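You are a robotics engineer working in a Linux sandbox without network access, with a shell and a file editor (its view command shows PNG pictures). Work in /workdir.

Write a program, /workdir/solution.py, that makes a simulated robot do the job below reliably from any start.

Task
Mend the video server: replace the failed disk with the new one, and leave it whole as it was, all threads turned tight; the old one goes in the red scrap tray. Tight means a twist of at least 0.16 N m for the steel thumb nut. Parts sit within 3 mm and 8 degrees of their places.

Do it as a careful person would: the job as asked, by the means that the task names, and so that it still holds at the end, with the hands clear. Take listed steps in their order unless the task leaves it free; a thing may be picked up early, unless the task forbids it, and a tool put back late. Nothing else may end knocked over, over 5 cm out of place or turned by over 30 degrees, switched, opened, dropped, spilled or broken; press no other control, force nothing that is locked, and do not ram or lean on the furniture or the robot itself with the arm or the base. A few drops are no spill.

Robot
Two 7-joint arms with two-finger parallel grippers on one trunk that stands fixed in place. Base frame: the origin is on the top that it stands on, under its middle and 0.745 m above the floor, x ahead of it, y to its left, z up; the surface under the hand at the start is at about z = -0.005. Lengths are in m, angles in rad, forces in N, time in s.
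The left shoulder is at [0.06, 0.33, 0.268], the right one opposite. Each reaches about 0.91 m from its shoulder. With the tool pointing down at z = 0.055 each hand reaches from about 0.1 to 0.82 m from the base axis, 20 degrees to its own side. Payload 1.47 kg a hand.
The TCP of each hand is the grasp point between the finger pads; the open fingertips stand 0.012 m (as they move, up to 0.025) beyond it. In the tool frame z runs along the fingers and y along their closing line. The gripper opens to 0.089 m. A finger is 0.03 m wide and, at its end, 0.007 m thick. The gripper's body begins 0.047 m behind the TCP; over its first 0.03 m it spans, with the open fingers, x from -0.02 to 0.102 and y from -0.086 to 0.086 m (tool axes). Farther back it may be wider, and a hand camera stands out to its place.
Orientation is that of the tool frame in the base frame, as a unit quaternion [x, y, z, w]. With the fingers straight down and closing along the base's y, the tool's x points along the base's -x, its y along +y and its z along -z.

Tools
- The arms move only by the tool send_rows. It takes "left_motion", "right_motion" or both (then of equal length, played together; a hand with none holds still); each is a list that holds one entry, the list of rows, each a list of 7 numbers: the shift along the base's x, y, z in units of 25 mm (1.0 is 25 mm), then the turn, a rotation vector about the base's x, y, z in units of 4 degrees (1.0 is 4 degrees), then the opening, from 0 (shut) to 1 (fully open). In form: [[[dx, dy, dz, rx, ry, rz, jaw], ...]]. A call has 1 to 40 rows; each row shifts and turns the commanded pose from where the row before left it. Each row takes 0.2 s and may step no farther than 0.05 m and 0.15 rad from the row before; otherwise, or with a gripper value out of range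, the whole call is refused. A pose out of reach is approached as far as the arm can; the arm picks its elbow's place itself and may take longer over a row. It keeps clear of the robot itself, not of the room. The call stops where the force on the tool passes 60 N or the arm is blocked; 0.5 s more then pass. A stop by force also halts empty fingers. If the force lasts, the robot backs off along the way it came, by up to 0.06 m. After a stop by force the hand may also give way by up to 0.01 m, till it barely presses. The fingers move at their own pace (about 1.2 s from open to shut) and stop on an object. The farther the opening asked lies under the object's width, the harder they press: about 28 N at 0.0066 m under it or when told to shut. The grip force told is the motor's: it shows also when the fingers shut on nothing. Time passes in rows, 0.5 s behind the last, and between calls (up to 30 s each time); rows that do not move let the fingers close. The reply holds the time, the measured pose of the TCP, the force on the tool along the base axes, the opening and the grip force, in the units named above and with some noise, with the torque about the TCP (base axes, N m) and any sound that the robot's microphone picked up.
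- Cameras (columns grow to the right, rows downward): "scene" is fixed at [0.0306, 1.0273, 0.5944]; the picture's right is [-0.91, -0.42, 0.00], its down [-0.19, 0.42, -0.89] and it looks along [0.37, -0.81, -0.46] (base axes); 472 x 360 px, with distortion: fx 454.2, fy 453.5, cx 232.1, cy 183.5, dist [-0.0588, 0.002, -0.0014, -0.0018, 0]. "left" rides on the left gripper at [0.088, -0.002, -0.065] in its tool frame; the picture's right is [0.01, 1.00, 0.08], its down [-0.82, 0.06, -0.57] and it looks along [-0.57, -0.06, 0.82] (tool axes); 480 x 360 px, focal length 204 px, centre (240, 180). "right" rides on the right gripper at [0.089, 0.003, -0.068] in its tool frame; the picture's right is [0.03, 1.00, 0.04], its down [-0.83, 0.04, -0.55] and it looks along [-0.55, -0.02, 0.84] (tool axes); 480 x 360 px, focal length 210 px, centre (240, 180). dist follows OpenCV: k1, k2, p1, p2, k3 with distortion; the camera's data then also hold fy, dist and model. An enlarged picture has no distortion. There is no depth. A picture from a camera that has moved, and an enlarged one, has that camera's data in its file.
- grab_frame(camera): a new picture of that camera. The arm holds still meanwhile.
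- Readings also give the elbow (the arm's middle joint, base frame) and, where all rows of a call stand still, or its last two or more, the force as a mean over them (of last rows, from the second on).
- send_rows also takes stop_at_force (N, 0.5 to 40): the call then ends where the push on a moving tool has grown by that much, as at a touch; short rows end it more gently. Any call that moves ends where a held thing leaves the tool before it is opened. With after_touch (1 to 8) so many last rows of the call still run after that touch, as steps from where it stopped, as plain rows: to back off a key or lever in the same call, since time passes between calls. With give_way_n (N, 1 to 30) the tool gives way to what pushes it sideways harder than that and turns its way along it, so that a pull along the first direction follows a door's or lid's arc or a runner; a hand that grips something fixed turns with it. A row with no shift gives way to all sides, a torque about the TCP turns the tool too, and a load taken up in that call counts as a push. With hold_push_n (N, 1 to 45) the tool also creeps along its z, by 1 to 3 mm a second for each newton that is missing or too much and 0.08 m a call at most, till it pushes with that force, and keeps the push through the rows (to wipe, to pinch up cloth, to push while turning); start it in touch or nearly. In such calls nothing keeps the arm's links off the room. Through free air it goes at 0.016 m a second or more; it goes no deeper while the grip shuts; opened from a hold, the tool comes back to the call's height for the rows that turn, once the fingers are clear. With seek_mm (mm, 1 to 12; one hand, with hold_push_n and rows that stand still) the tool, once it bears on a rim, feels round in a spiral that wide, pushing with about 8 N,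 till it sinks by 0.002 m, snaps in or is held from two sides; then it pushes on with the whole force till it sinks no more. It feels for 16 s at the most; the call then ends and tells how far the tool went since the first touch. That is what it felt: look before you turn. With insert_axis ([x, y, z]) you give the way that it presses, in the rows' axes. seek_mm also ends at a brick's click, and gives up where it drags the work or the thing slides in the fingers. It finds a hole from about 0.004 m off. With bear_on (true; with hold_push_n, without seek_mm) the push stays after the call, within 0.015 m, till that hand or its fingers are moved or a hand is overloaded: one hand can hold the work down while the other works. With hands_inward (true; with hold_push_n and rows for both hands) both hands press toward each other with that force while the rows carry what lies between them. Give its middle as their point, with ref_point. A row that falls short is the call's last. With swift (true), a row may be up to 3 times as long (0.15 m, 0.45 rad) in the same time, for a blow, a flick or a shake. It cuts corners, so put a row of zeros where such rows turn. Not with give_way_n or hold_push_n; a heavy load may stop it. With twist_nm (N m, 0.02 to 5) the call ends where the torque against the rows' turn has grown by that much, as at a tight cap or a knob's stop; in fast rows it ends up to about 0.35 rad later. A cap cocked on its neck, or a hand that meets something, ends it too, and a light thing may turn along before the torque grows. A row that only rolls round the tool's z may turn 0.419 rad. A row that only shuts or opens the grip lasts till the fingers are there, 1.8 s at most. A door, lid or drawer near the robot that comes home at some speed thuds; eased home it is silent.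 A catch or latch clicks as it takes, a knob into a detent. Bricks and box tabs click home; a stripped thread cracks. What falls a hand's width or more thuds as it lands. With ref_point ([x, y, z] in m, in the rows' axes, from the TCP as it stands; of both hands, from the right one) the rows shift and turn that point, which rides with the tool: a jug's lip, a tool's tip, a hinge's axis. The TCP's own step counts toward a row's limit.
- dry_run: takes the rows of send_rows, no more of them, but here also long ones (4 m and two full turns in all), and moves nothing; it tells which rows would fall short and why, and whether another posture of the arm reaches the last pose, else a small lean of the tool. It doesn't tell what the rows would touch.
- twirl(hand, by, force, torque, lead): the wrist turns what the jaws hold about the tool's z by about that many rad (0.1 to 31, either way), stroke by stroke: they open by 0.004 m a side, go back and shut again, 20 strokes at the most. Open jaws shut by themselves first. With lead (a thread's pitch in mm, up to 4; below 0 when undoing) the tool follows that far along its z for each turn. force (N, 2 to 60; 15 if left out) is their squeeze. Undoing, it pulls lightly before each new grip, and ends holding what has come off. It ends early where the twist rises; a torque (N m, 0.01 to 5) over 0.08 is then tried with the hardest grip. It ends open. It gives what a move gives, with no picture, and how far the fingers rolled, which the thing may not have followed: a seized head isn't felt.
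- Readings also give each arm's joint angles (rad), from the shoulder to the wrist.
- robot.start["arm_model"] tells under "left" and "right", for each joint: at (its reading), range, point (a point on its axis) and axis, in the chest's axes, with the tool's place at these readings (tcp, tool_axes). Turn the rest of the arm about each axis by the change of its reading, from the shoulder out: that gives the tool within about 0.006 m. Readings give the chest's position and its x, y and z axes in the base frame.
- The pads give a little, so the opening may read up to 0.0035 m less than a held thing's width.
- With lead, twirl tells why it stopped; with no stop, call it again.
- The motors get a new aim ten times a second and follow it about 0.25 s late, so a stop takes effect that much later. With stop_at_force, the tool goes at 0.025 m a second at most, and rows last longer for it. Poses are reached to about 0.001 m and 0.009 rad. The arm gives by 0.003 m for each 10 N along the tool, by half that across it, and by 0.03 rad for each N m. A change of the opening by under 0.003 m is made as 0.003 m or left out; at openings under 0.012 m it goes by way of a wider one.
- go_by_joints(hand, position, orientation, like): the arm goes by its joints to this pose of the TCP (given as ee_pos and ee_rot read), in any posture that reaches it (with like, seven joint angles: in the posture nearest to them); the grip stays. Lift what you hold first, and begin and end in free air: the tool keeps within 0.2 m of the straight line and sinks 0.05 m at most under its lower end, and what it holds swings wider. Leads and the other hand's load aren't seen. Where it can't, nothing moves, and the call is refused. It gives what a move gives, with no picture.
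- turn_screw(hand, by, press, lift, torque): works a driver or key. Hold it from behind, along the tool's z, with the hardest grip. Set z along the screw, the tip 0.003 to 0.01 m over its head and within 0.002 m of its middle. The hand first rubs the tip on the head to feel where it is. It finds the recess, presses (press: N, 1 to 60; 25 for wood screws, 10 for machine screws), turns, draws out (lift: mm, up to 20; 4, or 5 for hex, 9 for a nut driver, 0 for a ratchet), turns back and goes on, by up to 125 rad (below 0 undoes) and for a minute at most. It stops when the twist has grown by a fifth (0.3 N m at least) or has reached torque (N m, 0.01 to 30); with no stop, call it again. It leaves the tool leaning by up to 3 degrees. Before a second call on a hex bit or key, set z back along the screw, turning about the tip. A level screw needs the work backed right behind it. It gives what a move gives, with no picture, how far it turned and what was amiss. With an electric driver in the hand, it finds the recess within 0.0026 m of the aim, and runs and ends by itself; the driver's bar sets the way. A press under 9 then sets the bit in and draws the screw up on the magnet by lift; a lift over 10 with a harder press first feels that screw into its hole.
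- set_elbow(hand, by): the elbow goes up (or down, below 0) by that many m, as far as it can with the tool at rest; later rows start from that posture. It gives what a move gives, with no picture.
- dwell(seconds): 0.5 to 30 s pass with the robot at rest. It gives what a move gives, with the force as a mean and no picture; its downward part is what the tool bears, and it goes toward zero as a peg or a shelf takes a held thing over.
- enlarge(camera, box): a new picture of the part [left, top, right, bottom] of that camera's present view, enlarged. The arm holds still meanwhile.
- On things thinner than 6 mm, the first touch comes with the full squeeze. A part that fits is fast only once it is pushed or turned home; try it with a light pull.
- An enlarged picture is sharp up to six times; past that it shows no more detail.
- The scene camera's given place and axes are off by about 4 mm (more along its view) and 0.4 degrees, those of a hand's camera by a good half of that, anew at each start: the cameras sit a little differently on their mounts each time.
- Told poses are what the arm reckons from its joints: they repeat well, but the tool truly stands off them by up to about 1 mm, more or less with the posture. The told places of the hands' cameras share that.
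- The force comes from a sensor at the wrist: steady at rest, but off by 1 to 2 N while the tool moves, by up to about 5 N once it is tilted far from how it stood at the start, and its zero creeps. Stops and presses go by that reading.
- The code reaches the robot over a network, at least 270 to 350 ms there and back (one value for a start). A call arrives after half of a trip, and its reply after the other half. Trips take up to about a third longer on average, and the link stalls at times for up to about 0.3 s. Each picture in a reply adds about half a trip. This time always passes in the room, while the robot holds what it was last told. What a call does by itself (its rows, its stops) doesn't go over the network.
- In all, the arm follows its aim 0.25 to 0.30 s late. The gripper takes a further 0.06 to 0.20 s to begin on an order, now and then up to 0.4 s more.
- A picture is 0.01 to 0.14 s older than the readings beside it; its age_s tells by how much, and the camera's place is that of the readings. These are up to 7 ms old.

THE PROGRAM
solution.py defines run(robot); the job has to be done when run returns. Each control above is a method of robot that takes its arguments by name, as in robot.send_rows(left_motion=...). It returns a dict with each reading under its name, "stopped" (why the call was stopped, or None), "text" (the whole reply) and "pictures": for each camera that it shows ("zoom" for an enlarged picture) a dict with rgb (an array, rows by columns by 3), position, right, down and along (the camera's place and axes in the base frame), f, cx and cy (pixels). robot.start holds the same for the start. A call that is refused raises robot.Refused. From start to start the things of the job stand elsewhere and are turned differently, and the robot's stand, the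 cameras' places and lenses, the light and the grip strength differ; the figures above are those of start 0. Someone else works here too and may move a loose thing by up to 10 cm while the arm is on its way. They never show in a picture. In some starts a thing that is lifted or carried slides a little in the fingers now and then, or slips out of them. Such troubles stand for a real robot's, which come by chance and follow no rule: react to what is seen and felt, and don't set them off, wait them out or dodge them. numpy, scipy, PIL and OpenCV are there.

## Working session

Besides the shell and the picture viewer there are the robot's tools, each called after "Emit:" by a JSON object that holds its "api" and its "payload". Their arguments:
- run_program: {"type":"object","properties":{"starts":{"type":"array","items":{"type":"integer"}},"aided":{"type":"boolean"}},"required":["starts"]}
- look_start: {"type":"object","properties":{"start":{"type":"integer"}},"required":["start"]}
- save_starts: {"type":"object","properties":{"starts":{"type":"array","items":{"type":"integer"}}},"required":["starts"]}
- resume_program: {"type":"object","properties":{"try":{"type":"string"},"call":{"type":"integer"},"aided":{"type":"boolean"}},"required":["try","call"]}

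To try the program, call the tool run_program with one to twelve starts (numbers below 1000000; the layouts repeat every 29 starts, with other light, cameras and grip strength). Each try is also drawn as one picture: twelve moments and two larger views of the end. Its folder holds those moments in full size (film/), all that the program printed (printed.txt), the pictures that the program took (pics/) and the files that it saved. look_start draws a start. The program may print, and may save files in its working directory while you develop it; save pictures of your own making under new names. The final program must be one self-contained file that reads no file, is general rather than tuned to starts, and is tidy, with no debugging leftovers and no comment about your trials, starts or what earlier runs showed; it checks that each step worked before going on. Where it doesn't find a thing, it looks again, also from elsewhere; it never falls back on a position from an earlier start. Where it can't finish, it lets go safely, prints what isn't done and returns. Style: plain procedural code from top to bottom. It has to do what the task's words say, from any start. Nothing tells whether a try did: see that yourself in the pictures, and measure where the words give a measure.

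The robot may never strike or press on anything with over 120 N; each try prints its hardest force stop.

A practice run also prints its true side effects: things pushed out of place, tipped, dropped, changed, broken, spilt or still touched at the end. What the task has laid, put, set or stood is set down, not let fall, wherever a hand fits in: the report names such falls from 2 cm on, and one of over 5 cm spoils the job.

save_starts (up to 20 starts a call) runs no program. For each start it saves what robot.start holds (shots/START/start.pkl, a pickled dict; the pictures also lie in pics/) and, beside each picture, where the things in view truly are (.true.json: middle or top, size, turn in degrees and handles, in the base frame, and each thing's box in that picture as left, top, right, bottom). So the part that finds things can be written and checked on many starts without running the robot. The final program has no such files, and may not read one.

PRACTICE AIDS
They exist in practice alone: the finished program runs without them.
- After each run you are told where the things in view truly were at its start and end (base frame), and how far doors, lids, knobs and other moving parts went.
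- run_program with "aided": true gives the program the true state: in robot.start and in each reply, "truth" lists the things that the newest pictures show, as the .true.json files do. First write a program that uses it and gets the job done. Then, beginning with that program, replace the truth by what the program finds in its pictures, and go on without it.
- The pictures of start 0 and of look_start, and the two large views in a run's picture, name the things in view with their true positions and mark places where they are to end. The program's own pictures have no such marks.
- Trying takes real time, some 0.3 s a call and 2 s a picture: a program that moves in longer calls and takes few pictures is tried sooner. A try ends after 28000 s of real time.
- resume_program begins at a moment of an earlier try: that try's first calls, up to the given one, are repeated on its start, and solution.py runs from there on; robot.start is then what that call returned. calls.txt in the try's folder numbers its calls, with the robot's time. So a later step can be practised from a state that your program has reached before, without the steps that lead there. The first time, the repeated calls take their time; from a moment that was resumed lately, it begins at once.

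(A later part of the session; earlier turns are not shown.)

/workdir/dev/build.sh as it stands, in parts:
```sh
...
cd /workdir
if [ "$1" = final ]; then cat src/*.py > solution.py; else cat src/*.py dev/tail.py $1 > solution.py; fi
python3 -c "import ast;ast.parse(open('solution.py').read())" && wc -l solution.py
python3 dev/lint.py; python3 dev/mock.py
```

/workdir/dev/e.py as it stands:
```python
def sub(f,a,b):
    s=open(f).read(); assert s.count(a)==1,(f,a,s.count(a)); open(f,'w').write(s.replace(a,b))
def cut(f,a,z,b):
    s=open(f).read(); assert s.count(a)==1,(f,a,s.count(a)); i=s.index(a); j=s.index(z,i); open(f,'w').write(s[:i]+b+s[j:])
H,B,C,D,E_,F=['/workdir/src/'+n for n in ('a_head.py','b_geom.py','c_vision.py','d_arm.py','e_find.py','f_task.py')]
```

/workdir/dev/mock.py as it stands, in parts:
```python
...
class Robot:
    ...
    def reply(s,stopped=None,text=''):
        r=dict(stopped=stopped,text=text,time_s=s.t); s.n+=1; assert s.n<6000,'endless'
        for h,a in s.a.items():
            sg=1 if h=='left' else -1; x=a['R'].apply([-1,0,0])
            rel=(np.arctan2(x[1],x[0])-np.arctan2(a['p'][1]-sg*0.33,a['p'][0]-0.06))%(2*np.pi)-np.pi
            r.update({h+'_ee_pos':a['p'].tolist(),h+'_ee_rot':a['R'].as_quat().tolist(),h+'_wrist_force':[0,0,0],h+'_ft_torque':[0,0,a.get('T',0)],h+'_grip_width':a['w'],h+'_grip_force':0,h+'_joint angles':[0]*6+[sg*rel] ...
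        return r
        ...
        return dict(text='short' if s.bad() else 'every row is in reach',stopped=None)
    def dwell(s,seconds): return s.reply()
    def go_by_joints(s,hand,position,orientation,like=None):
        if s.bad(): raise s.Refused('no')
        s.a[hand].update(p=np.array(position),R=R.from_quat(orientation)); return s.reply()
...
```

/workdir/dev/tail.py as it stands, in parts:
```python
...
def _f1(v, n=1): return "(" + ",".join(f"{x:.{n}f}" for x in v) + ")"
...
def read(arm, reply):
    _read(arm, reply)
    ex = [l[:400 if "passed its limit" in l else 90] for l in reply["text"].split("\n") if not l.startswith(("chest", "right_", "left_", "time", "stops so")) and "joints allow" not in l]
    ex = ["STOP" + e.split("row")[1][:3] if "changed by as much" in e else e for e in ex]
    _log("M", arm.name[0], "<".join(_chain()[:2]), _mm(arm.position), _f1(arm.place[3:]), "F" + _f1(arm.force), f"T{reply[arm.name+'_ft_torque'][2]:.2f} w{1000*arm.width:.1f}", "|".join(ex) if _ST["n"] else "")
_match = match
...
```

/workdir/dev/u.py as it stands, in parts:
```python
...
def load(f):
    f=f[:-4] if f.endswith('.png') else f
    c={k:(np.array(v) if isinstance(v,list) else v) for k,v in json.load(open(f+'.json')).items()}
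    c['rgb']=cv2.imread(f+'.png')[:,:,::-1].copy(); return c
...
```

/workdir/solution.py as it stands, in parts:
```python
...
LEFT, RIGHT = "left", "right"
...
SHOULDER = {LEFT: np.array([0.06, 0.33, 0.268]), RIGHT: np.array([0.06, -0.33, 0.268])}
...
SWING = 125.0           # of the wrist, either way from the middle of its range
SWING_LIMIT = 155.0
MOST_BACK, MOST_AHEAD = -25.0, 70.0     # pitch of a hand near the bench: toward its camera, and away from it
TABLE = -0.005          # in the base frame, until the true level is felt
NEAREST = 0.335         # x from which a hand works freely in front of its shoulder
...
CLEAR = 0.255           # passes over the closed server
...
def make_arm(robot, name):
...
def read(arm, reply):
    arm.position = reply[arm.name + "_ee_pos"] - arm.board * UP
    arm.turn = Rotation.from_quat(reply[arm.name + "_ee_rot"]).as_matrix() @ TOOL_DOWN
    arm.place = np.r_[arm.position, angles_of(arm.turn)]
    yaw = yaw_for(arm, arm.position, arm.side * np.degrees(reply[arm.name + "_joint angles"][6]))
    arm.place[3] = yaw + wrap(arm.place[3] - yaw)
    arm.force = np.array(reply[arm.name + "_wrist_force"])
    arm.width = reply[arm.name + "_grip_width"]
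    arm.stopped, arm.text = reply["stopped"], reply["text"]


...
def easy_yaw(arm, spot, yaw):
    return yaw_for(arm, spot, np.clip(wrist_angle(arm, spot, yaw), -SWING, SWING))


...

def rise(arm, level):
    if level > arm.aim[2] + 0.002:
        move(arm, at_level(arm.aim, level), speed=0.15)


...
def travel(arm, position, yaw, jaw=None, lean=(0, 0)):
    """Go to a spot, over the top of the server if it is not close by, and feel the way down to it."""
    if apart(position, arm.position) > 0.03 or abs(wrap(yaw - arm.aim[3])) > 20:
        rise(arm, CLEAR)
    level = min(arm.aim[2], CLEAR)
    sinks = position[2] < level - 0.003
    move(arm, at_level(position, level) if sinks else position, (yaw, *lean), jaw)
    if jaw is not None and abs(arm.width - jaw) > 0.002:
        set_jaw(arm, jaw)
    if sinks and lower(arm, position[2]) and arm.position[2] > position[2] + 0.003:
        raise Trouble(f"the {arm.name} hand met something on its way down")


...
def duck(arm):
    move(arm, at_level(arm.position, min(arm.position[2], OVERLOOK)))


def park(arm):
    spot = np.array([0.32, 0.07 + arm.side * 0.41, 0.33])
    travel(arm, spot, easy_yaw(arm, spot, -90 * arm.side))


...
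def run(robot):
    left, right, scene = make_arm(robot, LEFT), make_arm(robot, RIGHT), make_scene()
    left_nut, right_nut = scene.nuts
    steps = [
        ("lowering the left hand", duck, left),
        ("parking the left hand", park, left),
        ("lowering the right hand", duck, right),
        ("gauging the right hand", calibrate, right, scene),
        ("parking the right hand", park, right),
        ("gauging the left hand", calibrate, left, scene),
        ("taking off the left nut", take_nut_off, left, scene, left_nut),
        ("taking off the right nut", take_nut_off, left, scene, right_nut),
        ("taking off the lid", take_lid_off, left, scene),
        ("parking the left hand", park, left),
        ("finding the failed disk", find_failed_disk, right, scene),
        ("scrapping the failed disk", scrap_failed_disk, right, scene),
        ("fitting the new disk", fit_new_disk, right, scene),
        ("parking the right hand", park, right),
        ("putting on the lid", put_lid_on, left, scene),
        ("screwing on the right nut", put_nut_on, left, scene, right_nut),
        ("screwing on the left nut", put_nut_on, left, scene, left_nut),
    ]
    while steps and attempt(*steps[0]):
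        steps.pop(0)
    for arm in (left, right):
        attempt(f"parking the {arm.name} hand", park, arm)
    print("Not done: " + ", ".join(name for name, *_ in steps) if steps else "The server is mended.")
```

```bash
cd /workdir && ls shots/18 shots/18/pics 2>/dev/null; python3 - <<'E'
import json,glob
for f in glob.glob('/workdir/shots/18/**/*.true.json',recursive=True):
    print(f)
    for t in json.load(open(f)) if isinstance(json.load(open(f)),list) else json.load(open(f)).get('things',[]):
        print('  ',{k:v for k,v in t.items() if k!='box'})
E
cat runs/054_start2048/printed.txt | cut -c1-400 | head -30
```

```text
shots/18:
pics
start.pkl

shots/18/pics:
000_left.json
000_left.png
000_left.true.json
000_right.json
000_right.png
000_right.true.json
000_scene.json
000_scene.png
000_scene.true.json
/workdir/shots/18/pics/000_scene.true.json
   {'name': 'server lid', 'centre': [0.297, 0.167, 0.198], 'size': [0.212, 0.135, 0.024], 'yaw': -85.0, 'tilt': 0, 'foot_top_z': [0.186, 0.21]}
   {'name': 'new disk', 'centre': [0.314, -0.009, 0.086], 'size': [0.026, 0.104, 0.169], 'yaw': 94.0, 'tilt': 0, 'foot_top_z': [0.001, 0.17]}
   {'name': 'steel thumb nut', 'centre': [0.289, 0.26, 0.197], 'size': [0.024, 0.024, 0.016], 'yaw': -79.0, 'tilt': 0, 'foot_top_z': [0.189, 0.205]}
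   {'name': 'steel thumb nut', 'centre': [0.305, 0.073, 0.197], 'size': [0.024, 0.024, 0.016], 'yaw': -85.0, 'tilt': 0, 'foot_top_z': [0.189, 0.205]}
   {'name': 'red scrap tray', 'top': [0.323, -0.154, 0.005], 'size': [0.143, 0.21], 'yaw': 94.0}
   {'name': 'teal t-shirt', 'centre': [0.525, -0.411, 0.036], 'corners': [[0.429, -0.358, 0.04], [0.473, -0.526, 0.006], [0.658, -0.501, -0.004], [0.568, -0.281, -0.002]], 'top_z': 0.13, 'own_corners': [[0.533, -0.539, -0.003], [0.502, -0.401, -0.004], [0.658, -0.501, -0.004], [0.47, -0.491, -0.004]], 'lies_open': 0.13, 'neck': [0.548, -0.276, 0.0]}
   {'name': 'terminal block', 'centre': [0.37, 0.386, 0.744], 'size': [0.016, 0.015, 0.023], 'yaw': -86.0, 'tilt': 0, 'foot_top_z': [0.732, 0.755]}
   {'name': 'terminal block', 'centre': [0.368, 0.423, 0.744], 'size': [0.016, 0.015, 0.023], 'yaw': -86.0, 'tilt': 0, 'foot_top_z': [0.732, 0.755]}
   {'name': 'grey tote', 'centre': [0.546, -0.409, 0.034], 'size': [0.401, 0.3, 0.084], 'yaw': 4.0, 'tilt': 0, 'foot_top_z': [-0.009, 0.076]}
   {'name': 'terminal block', 'centre': [0.365, 0.46, 0.744], 'size': [0.016, 0.015, 0.023], 'yaw': -86.0, 'tilt': 0, 'foot_top_z': [0.732, 0.755]}
   {'name': 'green kitting board', 'centre': [0.484, 0.193, 0.731], 'size': [0.84, 0.33, 0.019], 'yaw': -86.0, 'tilt': 0, 'foot_top_z': [0.721, 0.74]}
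   {'name': 'terminal block', 'centre': [0.363, 0.497, 0.744], 'size': [0.016, 0.015, 0.023], 'yaw': -86.0, 'tilt': 0, 'foot_top_z': [0.732, 0.755]}
   {'name': 'steel power box', 'centre': [0.484, 0.193, 0.769], 'size': [0.32, 0.2, 0.075], 'yaw': -86.0, 'tilt': 0, 'foot_top_z': [0.731, 0.806]}
   {'name': 'video server', 'centre': [0.297, 0.167, 0.101], 'size': [0.212, 0.135, 0.199], 'yaw': -85.0, 'tilt': 0, 'foot_top_z': [0.001, 0.2]}
   {'name': 'terminal block', 'centre': [0.36, 0.534, 0.744], 'size': [0.016, 0.015, 0.023], 'yaw': -86.0, 'tilt': 0, 'foot_top_z': [0.732, 0.755]}
   {'name': 'grey kitting board', 'centre': [0.3, 0.18, 0.016], 'size': [0.84, 0.33, 0.05], 'yaw': -86.0, 'tilt': 0, 'foot_top_z': [-0.009, 0.041]}
/workdir/shots/18/pics/000_right.true.json
   {'name': 'server lid', 'centre': [0.297, 0.167, 0.198], 'size': [0.212, 0.135, 0.024], 'yaw': -85.0, 'tilt': 0, 'foot_top_z': [0.186, 0.21]}
   {'name': 'new disk', 'centre': [0.314, -0.009, 0.086], 'size': [0.026, 0.104, 0.169], 'yaw': 94.0, 'tilt': 0, 'foot_top_z': [0.001, 0.17]}
   {'name': 'steel thumb nut', 'centre': [0.289, 0.26, 0.197], 'size': [0.024, 0.024, 0.016], 'yaw': -79.0, 'tilt': 0, 'foot_top_z': [0.189, 0.205]}
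   {'name': 'steel thumb nut', 'centre': [0.305, 0.073, 0.197], 'size': [0.024, 0.024, 0.016], 'yaw': -85.0, 'tilt': 0, 'foot_top_z': [0.189, 0.205]}
   {'name': 'red scrap tray', 'top': [0.323, -0.154, 0.005], 'size': [0.143, 0.21], 'yaw': 94.0}
   {'name': 'teal t-shirt', 'centre': [0.525, -0.411, 0.036], 'corners': [[0.429, -0.358, 0.04], [0.473, -0.526, 0.006], [0.658, -0.501, -0.004], [0.568, -0.281, -0.002]], 'top_z': 0.13, 'own_corners': [[0.533, -0.539, -0.003], [0.502, -0.401, -0.004], [0.658, -0.501, -0.004], [0.47, -0.491, -0.004]], 'lies_open': 0.13, 'neck': [0.548, -0.276, 0.0]}
   {'name': 'terminal block', 'centre': [0.37, 0.386, 0.744], 'size': [0.016, 0.015, 0.023], 'yaw': -86.0, 'tilt': 0, 'foot_top_z': [0.732, 0.755]}
   {'name': 'terminal block', 'centre': [0.368, 0.423, 0.744], 'size': [0.016, 0.015, 0.023], 'yaw': -86.0, 'tilt': 0, 'foot_top_z': [0.732, 0.755]}
   {'name': 'grey tote', 'centre': [0.546, -0.409, 0.034], 'size': [0.401, 0.3, 0.084], 'yaw': 4.0, 'tilt': 0, 'foot_top_z': [-0.009, 0.076]}
   {'name': 'terminal block', 'centre': [0.365, 0.46, 0.744], 'size': [0.016, 0.015, 0.023], 'yaw': -86.0, 'tilt': 0, 'foot_top_z': [0.732, 0.755]}
   {'name': 'green kitting board', 'centre': [0.484, 0.193, 0.731], 'size': [0.84, 0.33, 0.019], 'yaw': -86.0, 'tilt': 0, 'foot_top_z': [0.721, 0.74]}
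   {'name': 'terminal block', 'centre': [0.363, 0.497, 0.744], 'size': [0.016, 0.015, 0.023], 'yaw': -86.0, 'tilt': 0, 'foot_top_z': [0.732, 0.755]}
   {'name': 'steel power box', 'centre': [0.484, 0.193, 0.769], 'size': [0.32, 0.2, 0.075], 'yaw': -86.0, 'tilt': 0, 'foot_top_z': [0.731, 0.806]}
   {'name': 'video server', 'centre': [0.297, 0.167, 0.101], 'size': [0.212, 0.135, 0.199], 'yaw': -85.0, 'tilt': 0, 'foot_top_z': [0.001, 0.2]}
   {'name': 'terminal block', 'centre': [0.36, 0.534, 0.744], 'size': [0.016, 0.015, 0.023], 'yaw': -86.0, 'tilt': 0, 'foot_top_z': [0.732, 0.755]}
   {'name': 'grey kitting board', 'centre': [0.3, 0.18, 0.016], 'size': [0.84, 0.33, 0.05], 'yaw': -86.0, 'tilt': 0, 'foot_top_z': [-0.009, 0.041]}
/workdir/shots/18/pics/000_left.true.json
   {'name': 'server lid', 'centre': [0.297, 0.167, 0.198], 'size': [0.212, 0.135, 0.024], 'yaw': -85.0, 'tilt': 0, 'foot_top_z': [0.186, 0.21]}
   {'name': 'new disk', 'centre': [0.314, -0.009, 0.086], 'size': [0.026, 0.104, 0.169], 'yaw': 94.0, 'tilt': 0, 'foot_top_z': [0.001, 0.17]}
   {'name': 'steel thumb nut', 'centre': [0.289, 0.26, 0.197], 'size': [0.024, 0.024, 0.016], 'yaw': -79.0, 'tilt': 0, 'foot_top_z': [0.189, 0.205]}
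   {'name': 'steel thumb nut', 'centre': [0.305, 0.073, 0.197], 'size': [0.024, 0.024, 0.016], 'yaw': -85.0, 'tilt': 0, 'foot_top_z': [0.189, 0.205]}
   {'name': 'red scrap tray', 'top': [0.323, -0.154, 0.005], 'size': [0.143, 0.21], 'yaw': 94.0}
   {'name': 'teal t-shirt', 'centre': [0.525, -0.411, 0.036], 'corners': [[0.429, -0.358, 0.04], [0.473, -0.526, 0.006], [0.658, -0.501, -0.004], [0.568, -0.281, -0.002]], 'top_z': 0.13, 'own_corners': [[0.533, -0.539, -0.003], [0.502, -0.401, -0.004], [0.658, -0.501, -0.004], [0.47, -0.491, -0.004]], 'lies_open': 0.13, 'neck': [0.548, -0.276, 0.0]}
   {'name': 'terminal block', 'centre': [0.37, 0.386, 0.744], 'size': [0.016, 0.015, 0.023], 'yaw': -86.0, 'tilt': 0, 'foot_top_z': [0.732, 0.755]}
   {'name': 'terminal block', 'centre': [0.368, 0.423, 0.744], 'size': [0.016, 0.015, 0.023], 'yaw': -86.0, 'tilt': 0, 'foot_top_z': [0.732, 0.755]}
   {'name': 'grey tote', 'centre': [0.546, -0.409, 0.034], 'size': [0.401, 0.3, 0.084], 'yaw': 4.0, 'tilt': 0, 'foot_top_z': [-0.009, 0.076]}
   {'name': 'terminal block', 'centre': [0.365, 0.46, 0.744], 'size': [0.016, 0.015, 0.023], 'yaw': -86.0, 'tilt': 0, 'foot_top_z': [0.732, 0.755]}
   {'name': 'green kitting board', 'centre': [0.484, 0.193, 0.731], 'size': [0.84, 0.33, 0.019], 'yaw': -86.0, 'tilt': 0, 'foot_top_z': [0.721, 0.74]}
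   {'name': 'terminal block', 'centre': [0.363, 0.497, 0.744], 'size': [0.016, 0.015, 0.023], 'yaw': -86.0, 'tilt': 0, 'foot_top_z': [0.732, 0.755]}
   {'name': 'steel power box', 'centre': [0.484, 0.193, 0.769], 'size': [0.32, 0.2, 0.075], 'yaw': -86.0, 'tilt': 0, 'foot_top_z': [0.731, 0.806]}
   {'name': 'video server', 'centre': [0.297, 0.167, 0.101], 'size': [0.212, 0.135, 0.199], 'yaw': -85.0, 'tilt': 0, 'foot_top_z': [0.001, 0.2]}
   {'name': 'terminal block', 'centre': [0.36, 0.534, 0.744], 'size': [0.016, 0.015, 0.023], 'yaw': -86.0, 'tilt': 0, 'foot_top_z': [0.732, 0.755]}
   {'name': 'grey kitting board', 'centre': [0.3, 0.18, 0.016], 'size': [0.84, 0.33, 0.05], 'yaw': -86.0, 'tilt': 0, 'foot_top_z': [-0.009, 0.041]}
parking the right hand: the right hand did not get where it was sent
parking the right hand: the right hand did not get where it was sent
parking the right hand: the right hand did not get where it was sent
The server is mended.
```

Emit:
{"api": "look_start", "payload": {"start": 2048}}

```text
time_s: 0.0
left_ee_pos: [0.3216, 0.3332, 0.4128]
left_ee_rot: [0.0, 1.0, -0.001, 0.0]
left_wrist_force: [0.0, 0.0, 0.0]
left_ft_torque: [0.01, 0.0, 0.0]
left_grip_width: 0.0887
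left_grip_force: 0.0
left_joint angles: [-0.901, -0.815, 0.457, 2.065, 0.34, 1.826, 2.655]
left_elbow: [-0.0338, 0.174, 0.5029]
right_ee_pos: [0.5503, -0.33, 0.3574]
right_ee_rot: [0.0, 1.0, 0.003, 0.001]
right_wrist_force: [0.1, 0.0, 0.0]
right_ft_torque: [0.0, 0.01, 0.01]
right_grip_width: 0.0887
right_grip_force: 0.1
right_joint angles: [1.897, -0.663, -1.384, 1.574, -0.651, 1.679, -2.665]
right_elbow: [0.1639, -0.4769, 0.5049]
chest position: [-0.0001, -0.0, 0.2681]
chest axes: [[1.0, 0.0, 0.0], [0.0, 1.0, 0.0], [0.0, 0.0, 1.0]]
pictures: runs/058_start2048/pics/000_scene.png, runs/058_start2048/pics/000_right.png, runs/058_start2048/pics/000_left.png
```

View /workdir/runs/058_start2048/pics/000_scene.png

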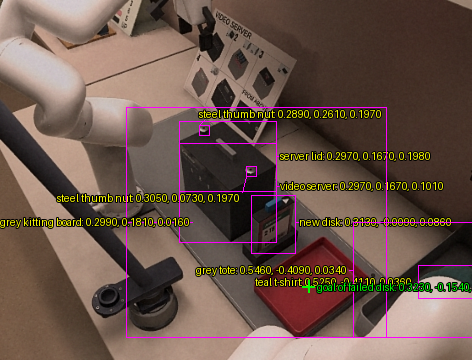

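```bash
cd /workdir && md5sum solution.py old/solution_final_054.py && diff -r src old/src_v7 && echo same; ls runs | grep -E "start(18|47|76|105|2019|2048|1004)$"
```

```text
f493076240a66585518feb65d0224a95  solution.py
f493076240a66585518feb65d0224a95  old/solution_final_054.py
same
019_start18
020_start18
021_start18
023_start18
027_start105
029_start1004
047_start2019
054_start2048
055_start2048
056_start2048
057_start2048
058_start2048
```

```bash
cd /workdir && cat > dev/x8.py <<'E'


def run(robot):
    def show(tag, r, h):
        print(tag, h[0], f"t{r['time_s']:.1f}", np.round(r[h + "_ee_pos"], 4), np.round(r[h + "_ee_rot"], 3), "E", np.round(r[h + "_elbow"], 3), "J", np.round(r[h + "_joint angles"], 2),
              [l[:160] for l in r["text"].split("\n") if not l.startswith(("chest", "left_", "right_", "time")) and "joints allow" not in l], r["stopped"])
    left, right = make_arm(robot, LEFT), make_arm(robot, RIGHT)
    def tuck(arm, tag):
        try:
            r = robot.set_elbow(hand=arm.name, by=0.15); read(arm, r); show(tag, r, arm.name)
        except robot.Refused as e:
            print(tag, "refused", e)
    def now(arm, tag): show(tag, robot.dwell(seconds=0.5), arm.name)
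    for arm in (left, right):
        show("start", robot.start, arm.name)
        duck(arm); now(arm, "duck"); tuck(arm, "tuck"); tuck(arm, "tuck2")
        park(arm); now(arm, "park"); tuck(arm, "tuck")
    travel(right, np.array([0.33, 0.11, 0.3]), easy_yaw(right, np.array([0.33, 0.11, 0.3]), 110)); now(right, "server")
    tuck(right, "tuck"); park(right); now(right, "park")
E
cat src/*.py dev/x8.py > solution.py
```

```text
(no output)
```

Emit:
{"api": "run_program", "payload": {"starts": [2048,20]}}

```text
start 2048: the program ran to its end; ended at 38 s after 19 calls; force stops 0; side effects: none; picture: runs/059_start2048/film.png
truly, at the start (base frame, m): server lid middle [0.297, 0.167, 0.198], turned -85.0 degrees; new disk middle [0.313, -0.009, 0.086], turned 94.0 degrees; steel thumb nut middle [0.289, 0.261, 0.197], turned -79.0 degrees; steel thumb nut middle [0.305, 0.073, 0.197], turned -85.0 degrees; red scrap tray top [0.323, -0.154, 0.005], turned 94.0 degrees; teal t-shirt middle [0.525, -0.411, 0.036], its own corners (two of the hem, then the upper outer ends) [[0.533, -0.539, -0.003], [0.502, -0.401, -0.004], [0.658, -0.501, -0.004], [0.47, -0.491, -0.004]], the middle of its top edge [0.548, -0.276, 0.0], 13% lying open; grey tote middle [0.546, -0.409, 0.034], turned 4.0 degrees; video server middle [0.297, 0.167, 0.101], turned -85.0 degrees; grey kitting board middle [0.299, 0.181, 0.016], turned -86.0 degrees
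truly, at the end (base frame, m): server lid middle [0.297, 0.167, 0.198], turned -85.0 degrees; new disk middle [0.313, -0.009, 0.086], turned 94.0 degrees; steel thumb nut middle [0.289, 0.261, 0.197], turned -79.0 degrees; steel thumb nut middle [0.305, 0.073, 0.197], turned -85.0 degrees; red scrap tray top [0.323, -0.154, 0.005], turned 94.0 degrees; server leaflet middle [0.568, 0.535, 0.124], turned -88.0 degrees; teal t-shirt middle [0.525, -0.411, 0.036], its own corners (two of the hem, then the upper outer ends) [[0.533, -0.539, -0.003], [0.502, -0.401, -0.004], [0.658, -0.501, -0.004], [0.47, -0.491, -0.004]], the middle of its top edge [0.548, -0.276, 0.0], 13% lying open; red scrap tray middle [0.323, -0.154, 0.019], turned 94.0 degrees; grey tote middle [0.546, -0.409, 0.034], turned 4.0 degrees; video server middle [0.297, 0.167, 0.101], turned -85.0 degrees
None
duck l t2.6 [0.3216 0.3331 0.3704] [ 0.     1.    -0.001  0.   ] E [-0.045  0.164  0.492] J [-0.88 -0.87  0.48  2.22  0.37  1.73  2.64] [] None
tuck l t4.1 [0.3215 0.3329 0.3701] [ 0.     1.    -0.001  0.   ] E [-0.082  0.25   0.517] J [-0.44 -0.75  0.25  2.23  0.17  1.64  2.91] ['left hand out of reach, approached as far as the arm can: row 1'] None
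tuck2 l t5.5 [0.3214 0.3329 0.3701] [ 0.     1.    -0.001  0.   ] E [-0.091  0.297  0.522] J [-0.18 -0.72  0.1   2.24  0.07  1.62  3.04] ['left hand out of reach, approached as far as the arm can: row 1'] None
park l t10.1 [0.3198 0.4801 0.3354] [0.706 0.708 0.002 0.001] E [-0.088  0.367  0.524] J [ 0.1  -0.7  -0.43  2.27 -0.27  1.52  1.35] [] None
tuck l t11.7 [0.3199 0.4802 0.3351] [0.706 0.708 0.001 0.001] E [-0.053  0.277  0.538] J [-0.46 -0.61 -0.05  2.28 -0.03  1.47  1.08] ['left hand out of reach, approached as far as the arm can: row 1'] None
start r t0.0 [ 0.5503 -0.33    0.3574] [0.    1.    0.003 0.001] E [ 0.164 -0.477  0.505] J [ 1.9  -0.66 -1.38  1.57 -0.65  1.68 -2.66] [] None
duck r t14.2 [ 0.5503 -0.3301  0.3574] [0.    1.    0.003 0.001] E [ 0.164 -0.477  0.505] J [ 1.9  -0.66 -1.38  1.57 -0.65  1.68 -2.66] [] None
tuck r t15.7 [ 0.5502 -0.3303  0.3572] [-0.001  1.     0.002  0.001] E [ 0.129 -0.383  0.553] J [ 1.85 -0.22 -1.7   1.61 -0.21  1.5  -2.98] ['right hand out of reach, approached as far as the arm can: row 1'] None
tuck2 r t16.9 [ 0.5502 -0.3302  0.3572] [-0.001  1.     0.002  0.002] E [ 0.129 -0.383  0.553] J [ 1.85 -0.22 -1.7   1.61 -0.22  1.5  -2.98] ['right hand out of reach, approached as far as the arm can: row 1'] None
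park r t25.9 [ 0.3199 -0.3399  0.335 ] [-0.706  0.708  0.     0.   ] E [-0.101 -0.359  0.517] J [ 0.14 -0.76 -0.11  2.36 -0.08  1.53  1.63] [] None
tuck r t27.1 [ 0.3199 -0.3399  0.335 ] [-0.706  0.708  0.     0.   ] E [-0.101 -0.359  0.517] J [ 0.14 -0.76 -0.11  2.36 -0.08  1.53  1.63] ['right hand out of reach, approached as far as the arm can: row 1'] None
server r t31.8 [0.3302 0.1096 0.3042] [ 0.836 -0.548  0.001  0.   ] E [ 0.124 -0.264  0.551] J [ 0.48  0.15  0.59  1.67 -0.09  1.35  2.24] [] None
tuck r t32.9 [0.3302 0.1096 0.3042] [ 0.836 -0.548  0.001  0.   ] E [ 0.124 -0.264  0.551] J [ 0.48  0.15  0.59  1.67 -0.09  1.35  2.24] ['right hand out of reach, approached as far as the arm can: row 1'] None
park r t37.8 [ 0.3194 -0.3398  0.3352] [-0.706  0.708  0.     0.001] E [-0.102 -0.357  0.517] J [ 0.13 -0.76 -0.11  2.36 -0.07  1.53  1.62] [] None

start 20: the program ran to its end; ended at 42 s after 19 calls; force stops 0; side effects: none; picture: runs/059_start20/film.png
truly, at the start (base frame, m): server lid middle [0.325, 0.134, 0.206], turned -88.0 degrees; new disk middle [0.316, -0.055, 0.093], turned 92.0 degrees; steel thumb nut middle [0.322, 0.228, 0.205], turned -88.0 degrees; steel thumb nut middle [0.328, 0.04, 0.205], turned -88.0 degrees; red scrap tray top [0.327, -0.212, 0.013], turned 95.0 degrees; video server middle [0.325, 0.134, 0.108], turned -88.0 degrees; red scrap tray middle [0.327, -0.212, 0.027], turned 95.0 degrees; terminal block middle [0.384, 0.375, 0.751], turned -88.0 degrees; grey kitting board middle [0.308, 0.135, 0.024], turned -88.0 degrees; terminal block middle [0.382, 0.412, 0.751], turned -88.0 degrees; green kitting board middle [0.493, 0.142, 0.738], turned -88.0 degrees; terminal block middle [0.381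, 0.449, 0.751], turned -88.0 degrees; orange fuse middle [0.461, 0.452, 0.75], turned -88.0 degrees; server leaflet middle [0.58, 0.515, 0.131], turned -85.0 degrees; terminal block middle [0.379, 0.486, 0.751], turned -88.0 degrees; purple fuse middle [0.459, 0.489, 0.75], turned -88.0 degrees
truly, at the end (base frame, m): server lid middle [0.325, 0.134, 0.206], turned -88.0 degrees; new disk middle [0.316, -0.055, 0.093], turned 92.0 degrees; steel thumb nut middle [0.322, 0.228, 0.205], turned -88.0 degrees; steel thumb nut middle [0.328, 0.04, 0.205], turned -88.0 degrees; red scrap tray top [0.327, -0.212, 0.013], turned 95.0 degrees; red scrap tray middle [0.327, -0.212, 0.027], turned 95.0 degrees; server leaflet middle [0.58, 0.515, 0.131], turned -85.0 degrees; teal t-shirt middle [0.517, -0.463, 0.044], its own corners (two of the hem, then the upper outer ends) [[0.521, -0.591, 0.004], [0.493, -0.452, 0.004], [0.647, -0.557, 0.004], [0.459, -0.541, 0.004]], the middle of its top edge [0.543, -0.329, 0.007], 13% lying open; grey tote middle [0.537, -0.461, 0.045], turned 2.0 degrees; terminal block middle [0.379, 0.486, 0.751], turned -88.0 degrees; terminal block middle [0.381, 0.449, 0.751], turned -88.0 degrees; terminal block middle [0.378, 0.523, 0.751], turned -88.0 degrees; video server middle [0.325, 0.134, 0.108], turned -88.0 degrees; terminal block middle [0.382, 0.412, 0.751], turned -88.0 degrees; terminal block middle [0.384, 0.375, 0.751], turned -88.0 degrees; purple fuse middle [0.459, 0.489, 0.75], turned -88.0 degrees
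.2784 0.3744] [0. 1. 0. 0.] E [0.073 0.541 0.478] J [ 1.47 -0.92 -0.72  2.07 -0.57  1.81 -2.31] [] None
duck l t2.3 [0.3697 0.2786 0.3702] [0. 1. 0. 0.] E [0.073 0.542 0.477] J [ 1.47 -0.92 -0.72  2.08 -0.57  1.8  -2.31] [] None
tuck l t4.2 [0.3698 0.2785 0.3698] [0. 1. 0. 0.] E [-0.028  0.408  0.541] J [ 0.6  -0.57 -0.3   2.13 -0.16  1.57 -2.8 ] ['left hand out of reach, approached as far as the arm can: row 1'] None
tuck2 l t5.4 [0.3698 0.2787 0.3699] [0. 1. 0. 0.] E [-0.028  0.409  0.541] J [ 0.6  -0.58 -0.3   2.13 -0.16  1.57 -2.79] ['left hand out of reach, approached as far as the arm can: row 1'] None
park l t14.4 [0.3205 0.4799 0.3349] [ 0.708  0.706 -0.001 -0.001] E [-0.027  0.238  0.537] J [-0.75 -0.61  0.16  2.27  0.09  1.48  0.94] [] None
tuck l t15.7 [0.3205 0.48   0.3349] [ 0.708  0.706 -0.001 -0.001] E [-0.027  0.238  0.537] J [-0.75 -0.61  0.16  2.27  0.09  1.48  0.94] ['left hand out of reach, approached as far as the arm can: row 1'] None
start r t0.0 [ 0.3855 -0.0674  0.348 ] [0. 1. 0. 0.] E [ 0.053 -0.333  0.566] J [ 0.64 -0.2   0.03  1.92  0.01  1.43 -2.47] [] None
duck r t18.1 [ 0.3855 -0.0674  0.3479] [0. 1. 0. 0.] E [ 0.053 -0.333  0.566] J [ 0.64 -0.2   0.03  1.92  0.01  1.43 -2.47] [] None
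tuck r t19.4 [ 0.3855 -0.0674  0.3479] [0. 1. 0. 0.] E [ 0.053 -0.333  0.566] J [ 0.64 -0.2   0.03  1.92  0.01  1.43 -2.47] ['right hand out of reach, approached as far as the arm can: row 1'] None
tuck2 r t20.5 [ 0.3855 -0.0674  0.3479] [0. 1. 0. 0.] E [ 0.053 -0.333  0.566] J [ 0.64 -0.2   0.03  1.92  0.01  1.43 -2.47] ['right hand out of reach, approached as far as the arm can: row 1'] None
park r t29.6 [ 0.3204 -0.34    0.335 ] [-0.707  0.708  0.003  0.   ] E [-0.086 -0.237  0.51 ] J [-0.48 -0.79  0.28  2.35  0.2   1.56  1.29] [] None
tuck r t30.9 [ 0.3205 -0.3401  0.335 ] [-0.707  0.708  0.002  0.001] E [-0.094 -0.271  0.516] J [-0.31 -0.76  0.17  2.36  0.12  1.54  1.38] ['right hand out of reach, approached as far as the arm can: row 1'] None
server r t35.7 [0.3301 0.1099 0.3049] [ 0.836 -0.549 -0.002  0.001] E [ 0.168 -0.284  0.542] J [-0.04  0.31  1.23  1.66 -0.29  1.39  2.39] [] None
tuck r t37.2 [0.3301 0.1098 0.3051] [ 0.835 -0.55  -0.002  0.001] E [ 0.149 -0.277  0.547] J [ 0.09  0.23  1.05  1.66 -0.2   1.37  2.33] ['right hand out of reach, approached as far as the arm can: row 1'] None
park r t41.9 [ 0.3203 -0.34    0.335 ] [ 0.708 -0.706 -0.001 -0.001] E [-0.098 -0.287  0.517] J [-0.22 -0.76  0.12  2.36  0.08  1.53  1.43] [] None
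```

```bash
cd /workdir && python3 - <<'E'
exec(open('dev/e.py').read())
sub(H,"SWING_LIMIT = 155.0\n","SWING_LIMIT = 155.0\nELBOW_OUT = 0.15        # beyond its shoulder, from which an elbow may meet the room\n")
sub(D,"""    arm.width = reply[arm.name + "_grip_width"]
""","""    arm.width = reply[arm.name + "_grip_width"]
    arm.elbow_out = arm.side * (reply[arm.name + "_elbow"] - SHOULDER[arm.name])[1]
""")
sub(D,"""def rise(arm, level):""","""def raise_elbow(arm):
    read(arm, arm.robot.set_elbow(hand=arm.name, by=0.15))


def rise(arm, level):""")
sub(D,"""        rise(arm, CLEAR)
    level = min(arm.aim[2], CLEAR)
""","""        rise(arm, CLEAR)
        if arm.elbow_out > ELBOW_OUT:
            raise_elbow(arm)
    level = min(arm.aim[2], CLEAR)
""")
sub(F,"""    spot = np.array([0.32, 0.07 + arm.side * 0.41, 0.33])
    travel(arm, spot, easy_yaw(arm, spot, -90 * arm.side))
""","""    \"\"\"Bring the hand aside with the elbow up, so that later moves do not swing the elbow out.\"\"\"
    spot = np.array([0.32, 0.07 + arm.side * 0.41, 0.33])
    raise_elbow(arm)
    travel(arm, spot, easy_yaw(arm, spot, -90 * arm.side))
    raise_elbow(arm)
""")
sub(F,"""        ("lowering the right hand", duck, right),
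""","""        ("lowering the right hand", duck, right),
        ("parking the right hand", park, right),
""")
sub('dev/mock.py',"    def dwell(s,seconds): return s.reply()\n","    def dwell(s,seconds): return s.reply()\n    def set_elbow(s,hand,by): return s.reply()\n")
sub('dev/tail.py','''w{1000*arm.width:.1f}", "|".join(ex)''','''w{1000*arm.width:.1f}", "E" + _f1(reply[arm.name+'_elbow'], 3), "J" + _f1(reply[arm.name+'_joint angles'], 2), "|".join(ex)''')
E
cat > dev/x8.py <<'E'


def run(robot):
    trace = []
    class Stepper:
        def __getattr__(s, k): return getattr(robot, k)
        def send_rows(s, **kw):
            h = "left" if "left_motion" in kw else "right"
            rows = kw.pop(h + "_motion")[0]
            for i in range(0, len(rows), 2):
                r = robot.send_rows(**{h + "_motion": [rows[i:i + 2]]}, **kw)
                trace.append((r[h + "_elbow"], r[h + "_joint angles"]))
                if r["stopped"]: break
            return r
    rb = Stepper()
    left, right = make_arm(rb, LEFT), make_arm(rb, RIGHT)
    def flush(tag):
        e = np.array([t[0] for t in trace]); j = np.array([t[1] for t in trace])
        print(tag, "y", np.round(100 * e[:, 1]).astype(int).tolist(), "xmin", e[:, 0].min().round(2), "J", j[-1][:3].round(2)); trace.clear()
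    for arm in (left, right):
        duck(arm); park(arm); flush(arm.name)
E
cat src/*.py dev/x8.py > solution.py
```

```text
(no output)
```

Emit:
{"api": "save_starts", "payload": {"starts": [47,76,134,163,192,221,33,62,91,120,49,78,136,53,82,140,48,77,135,164]}}

```text
shots/47: start.pkl, pics/000_scene.true.json, pics/000_right.true.json, pics/000_left.true.json
shots/76: start.pkl, pics/000_scene.true.json, pics/000_right.true.json, pics/000_left.true.json
shots/134: start.pkl, pics/000_scene.true.json, pics/000_right.true.json, pics/000_left.true.json
shots/163: start.pkl, pics/000_scene.true.json, pics/000_right.true.json, pics/000_left.true.json
shots/192: start.pkl, pics/000_scene.true.json, pics/000_right.true.json, pics/000_left.true.json
shots/221: start.pkl, pics/000_scene.true.json, pics/000_right.true.json, pics/000_left.true.json
shots/33: start.pkl, pics/000_scene.true.json, pics/000_right.true.json, pics/000_left.true.json
shots/62: start.pkl, pics/000_scene.true.json, pics/000_right.true.json, pics/000_left.true.json
shots/91: start.pkl, pics/000_scene.true.json, pics/000_right.true.json, pics/000_left.true.json
shots/120: start.pkl, pics/000_scene.true.json, pics/000_right.true.json, pics/000_left.true.json
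shots/49: start.pkl, pics/000_scene.true.json, pics/000_right.true.json, pics/000_left.true.json
shots/78: start.pkl, pics/000_scene.true.json, pics/000_right.true.json, pics/000_left.true.json
shots/136: start.pkl, pics/000_scene.true.json, pics/000_right.true.json, pics/000_left.true.json
shots/53: start.pkl, pics/000_scene.true.json, pics/000_right.true.json, pics/000_left.true.json
shots/82: start.pkl, pics/000_scene.true.json, pics/000_right.true.json, pics/000_left.true.json
shots/140: start.pkl, pics/000_scene.true.json, pics/000_right.true.json, pics/000_left.true.json
shots/48: start.pkl, pics/000_scene.true.json, pics/000_right.true.json, pics/000_left.true.json
shots/77: start.pkl, pics/000_scene.true.json, pics/000_right.true.json, pics/000_left.true.json
shots/135: start.pkl, pics/000_scene.true.json, pics/000_right.true.json, pics/000_left.true.json
shots/164: start.pkl, pics/000_scene.true.json, pics/000_right.true.json, pics/000_left.true.json
```

```bash
cd /workdir && python3 - <<'E'
import pickle,numpy as np
for n in [47, 76, 134, 163, 192, 221, 33, 62, 91, 120, 49, 78, 136, 53, 82, 140, 48, 77, 135, 164]:
    s=pickle.load(open(f'shots/{n}/start.pkl','rb'))
    print(n,n%29, 'L',np.round(s['left_ee_pos'],2),np.round(s['left_elbow'][1],2),np.round(s['left_joint angles'],2)[[0,1,2,6]],'R',np.round(s['right_ee_pos'],2),np.round(s['right_elbow'][1],2),np.round(s['right_joint angles'],2)[[0,1,2,6]])
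E
```

```text
47 18 L [0.23 0.23 0.43] 0.48 [ 0.91 -0.86 -0.15 -2.37] R [ 0.43 -0.33  0.36] -0.54 [ 1.5  -0.88 -0.92 -2.48]
76 18 L [0.32 0.23 0.42] 0.39 [ 0.46 -0.61 -0.05 -2.73] R [ 0.43 -0.33  0.36] -0.53 [ 1.46 -0.84 -0.91 -2.51]
134 18 L [0.33 0.33 0.41] 0.53 [ 1.15 -0.9  -0.56 -2.5 ] R [ 0.43 -0.33  0.36] -0.2 [-1.06 -0.56  0.78  2.77]
163 18 L [0.37 0.28 0.39] 0.51 [ 1.31 -0.78 -0.67 -2.44] R [ 0.33 -0.33  0.39] -0.49 [ 0.91 -0.84 -0.49 -2.65]
192 18 L [0.32 0.23 0.38] 0.49 [ 1.1  -0.76 -0.43 -2.4 ] R [ 0.33 -0.33  0.38] -0.52 [ 1.04 -0.91 -0.54 -2.56]
221 18 L [0.3  0.25 0.39] 0.52 [ 1.22 -0.88 -0.46 -2.32] R [ 0.33 -0.33  0.39] -0.49 [ 0.91 -0.84 -0.48 -2.65]
33 4 L [0.27 0.17 0.44] 0.42 [ 0.78 -0.62 -0.08 -2.43] R [ 0.43 -0.33  0.36] -0.48 [ 1.2  -0.63 -0.84 -2.7 ]
62 4 L [0.25 0.2  0.48] 0.45 [ 0.92 -0.66 -0.15 -2.38] R [ 0.43 -0.33  0.36] -0.54 [ 1.5  -0.88 -0.92 -2.48]
91 4 L [0.33 0.21 0.38] 0.46 [ 1.04 -0.66 -0.4  -2.43] R [ 0.43 -0.33  0.38] -0.48 [ 1.24 -0.63 -0.84 -2.69]
120 4 L [0.33 0.21 0.42] 0.44 [ 0.94 -0.59 -0.32 -2.5 ] R [ 0.43 -0.33  0.36] -0.48 [ 1.19 -0.63 -0.84 -2.7 ]
49 20 L [0.27 0.17 0.46] 0.43 [ 0.89 -0.62 -0.14 -2.38] R [ 0.32 -0.05  0.41] -0.35 [ 0.7  -0.29  0.11 -2.34]
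78 20 L [0.27 0.18 0.47] 0.41 [ 0.68 -0.6  -0.02 -2.48] R [ 0.38 -0.11  0.35] -0.37 [ 0.95 -0.32 -0.28 -2.44]
136 20 L [0.28 0.16 0.42] 0.44 [ 0.94 -0.61 -0.16 -2.35] R [ 0.38 -0.08  0.35] -0.35 [ 0.78 -0.25 -0.11 -2.47]
53 24 L [0.34 0.2  0.42] 0.43 [ 0.96 -0.55 -0.33 -2.49] R [ 0.37 -0.12  0.38] -0.38 [ 0.88 -0.34 -0.23 -2.47]
82 24 L [0.28 0.16 0.45] 0.43 [ 0.89 -0.59 -0.13 -2.38] R [ 0.38 -0.08  0.34] -0.35 [ 0.78 -0.25 -0.1  -2.47]
140 24 L [0.26 0.18 0.44] 0.44 [ 0.86 -0.67 -0.12 -2.4 ] R [ 0.38 -0.08  0.41] -0.33 [ 0.71 -0.2  -0.04 -2.47]
48 19 L [0.27 0.18 0.47] 0.43 [ 0.89 -0.61 -0.13 -2.39] R [ 0.38 -0.07  0.34] -0.34 [ 0.73 -0.22 -0.05 -2.46]
77 19 L [0.33 0.22 0.38] 0.47 [ 1.04 -0.7  -0.4  -2.43] R [ 0.38 -0.08  0.34] -0.34 [ 0.75 -0.23 -0.07 -2.46]
135 19 L [0.25 0.2  0.47] 0.44 [ 0.89 -0.67 -0.14 -2.39] R [ 0.31 -0.08  0.42] -0.36 [ 0.69 -0.37  0.07 -2.38]
164 19 L [0.28 0.16 0.43] 0.43 [ 0.86 -0.6  -0.12 -2.39] R [ 0.38 -0.08  0.34] -0.34 [ 0.75 -0.23 -0.08 -2.47]
```

```bash
cd /workdir && diff -r src old/src_v7; cat src/*.py dev/x8.py > solution.py; tail -5 solution.py
```

```text
diff -r src/a_head.py old/src_v7/a_head.py
26d25
< ELBOW_OUT = 0.15        # beyond its shoulder, from which an elbow may meet the room
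diff -r src/d_arm.py old/src_v7/d_arm.py
31d30
<     arm.elbow_out = arm.side * (reply[arm.name + "_elbow"] - SHOULDER[arm.name])[1]
111,114d109
< def raise_elbow(arm):
<     read(arm, arm.robot.set_elbow(hand=arm.name, by=0.15))
< 
< 
136,137d130
<         if arm.elbow_out > ELBOW_OUT:
<             raise_elbow(arm)
diff -r src/f_task.py old/src_v7/f_task.py
392d391
<     """Bring the hand aside with the elbow up, so that later moves do not swing the elbow out."""
394d392
<     raise_elbow(arm)
396d393
<     raise_elbow(arm)
429d425
<         ("parking the right hand", park, right),
    def flush(tag):
        e = np.array([t[0] for t in trace]); j = np.array([t[1] for t in trace])
        print(tag, "y", np.round(100 * e[:, 1]).astype(int).tolist(), "xmin", e[:, 0].min().round(2), "J", j[-1][:3].round(2)); trace.clear()
    for arm in (left, right):
        duck(arm); park(arm); flush(arm.name)
```

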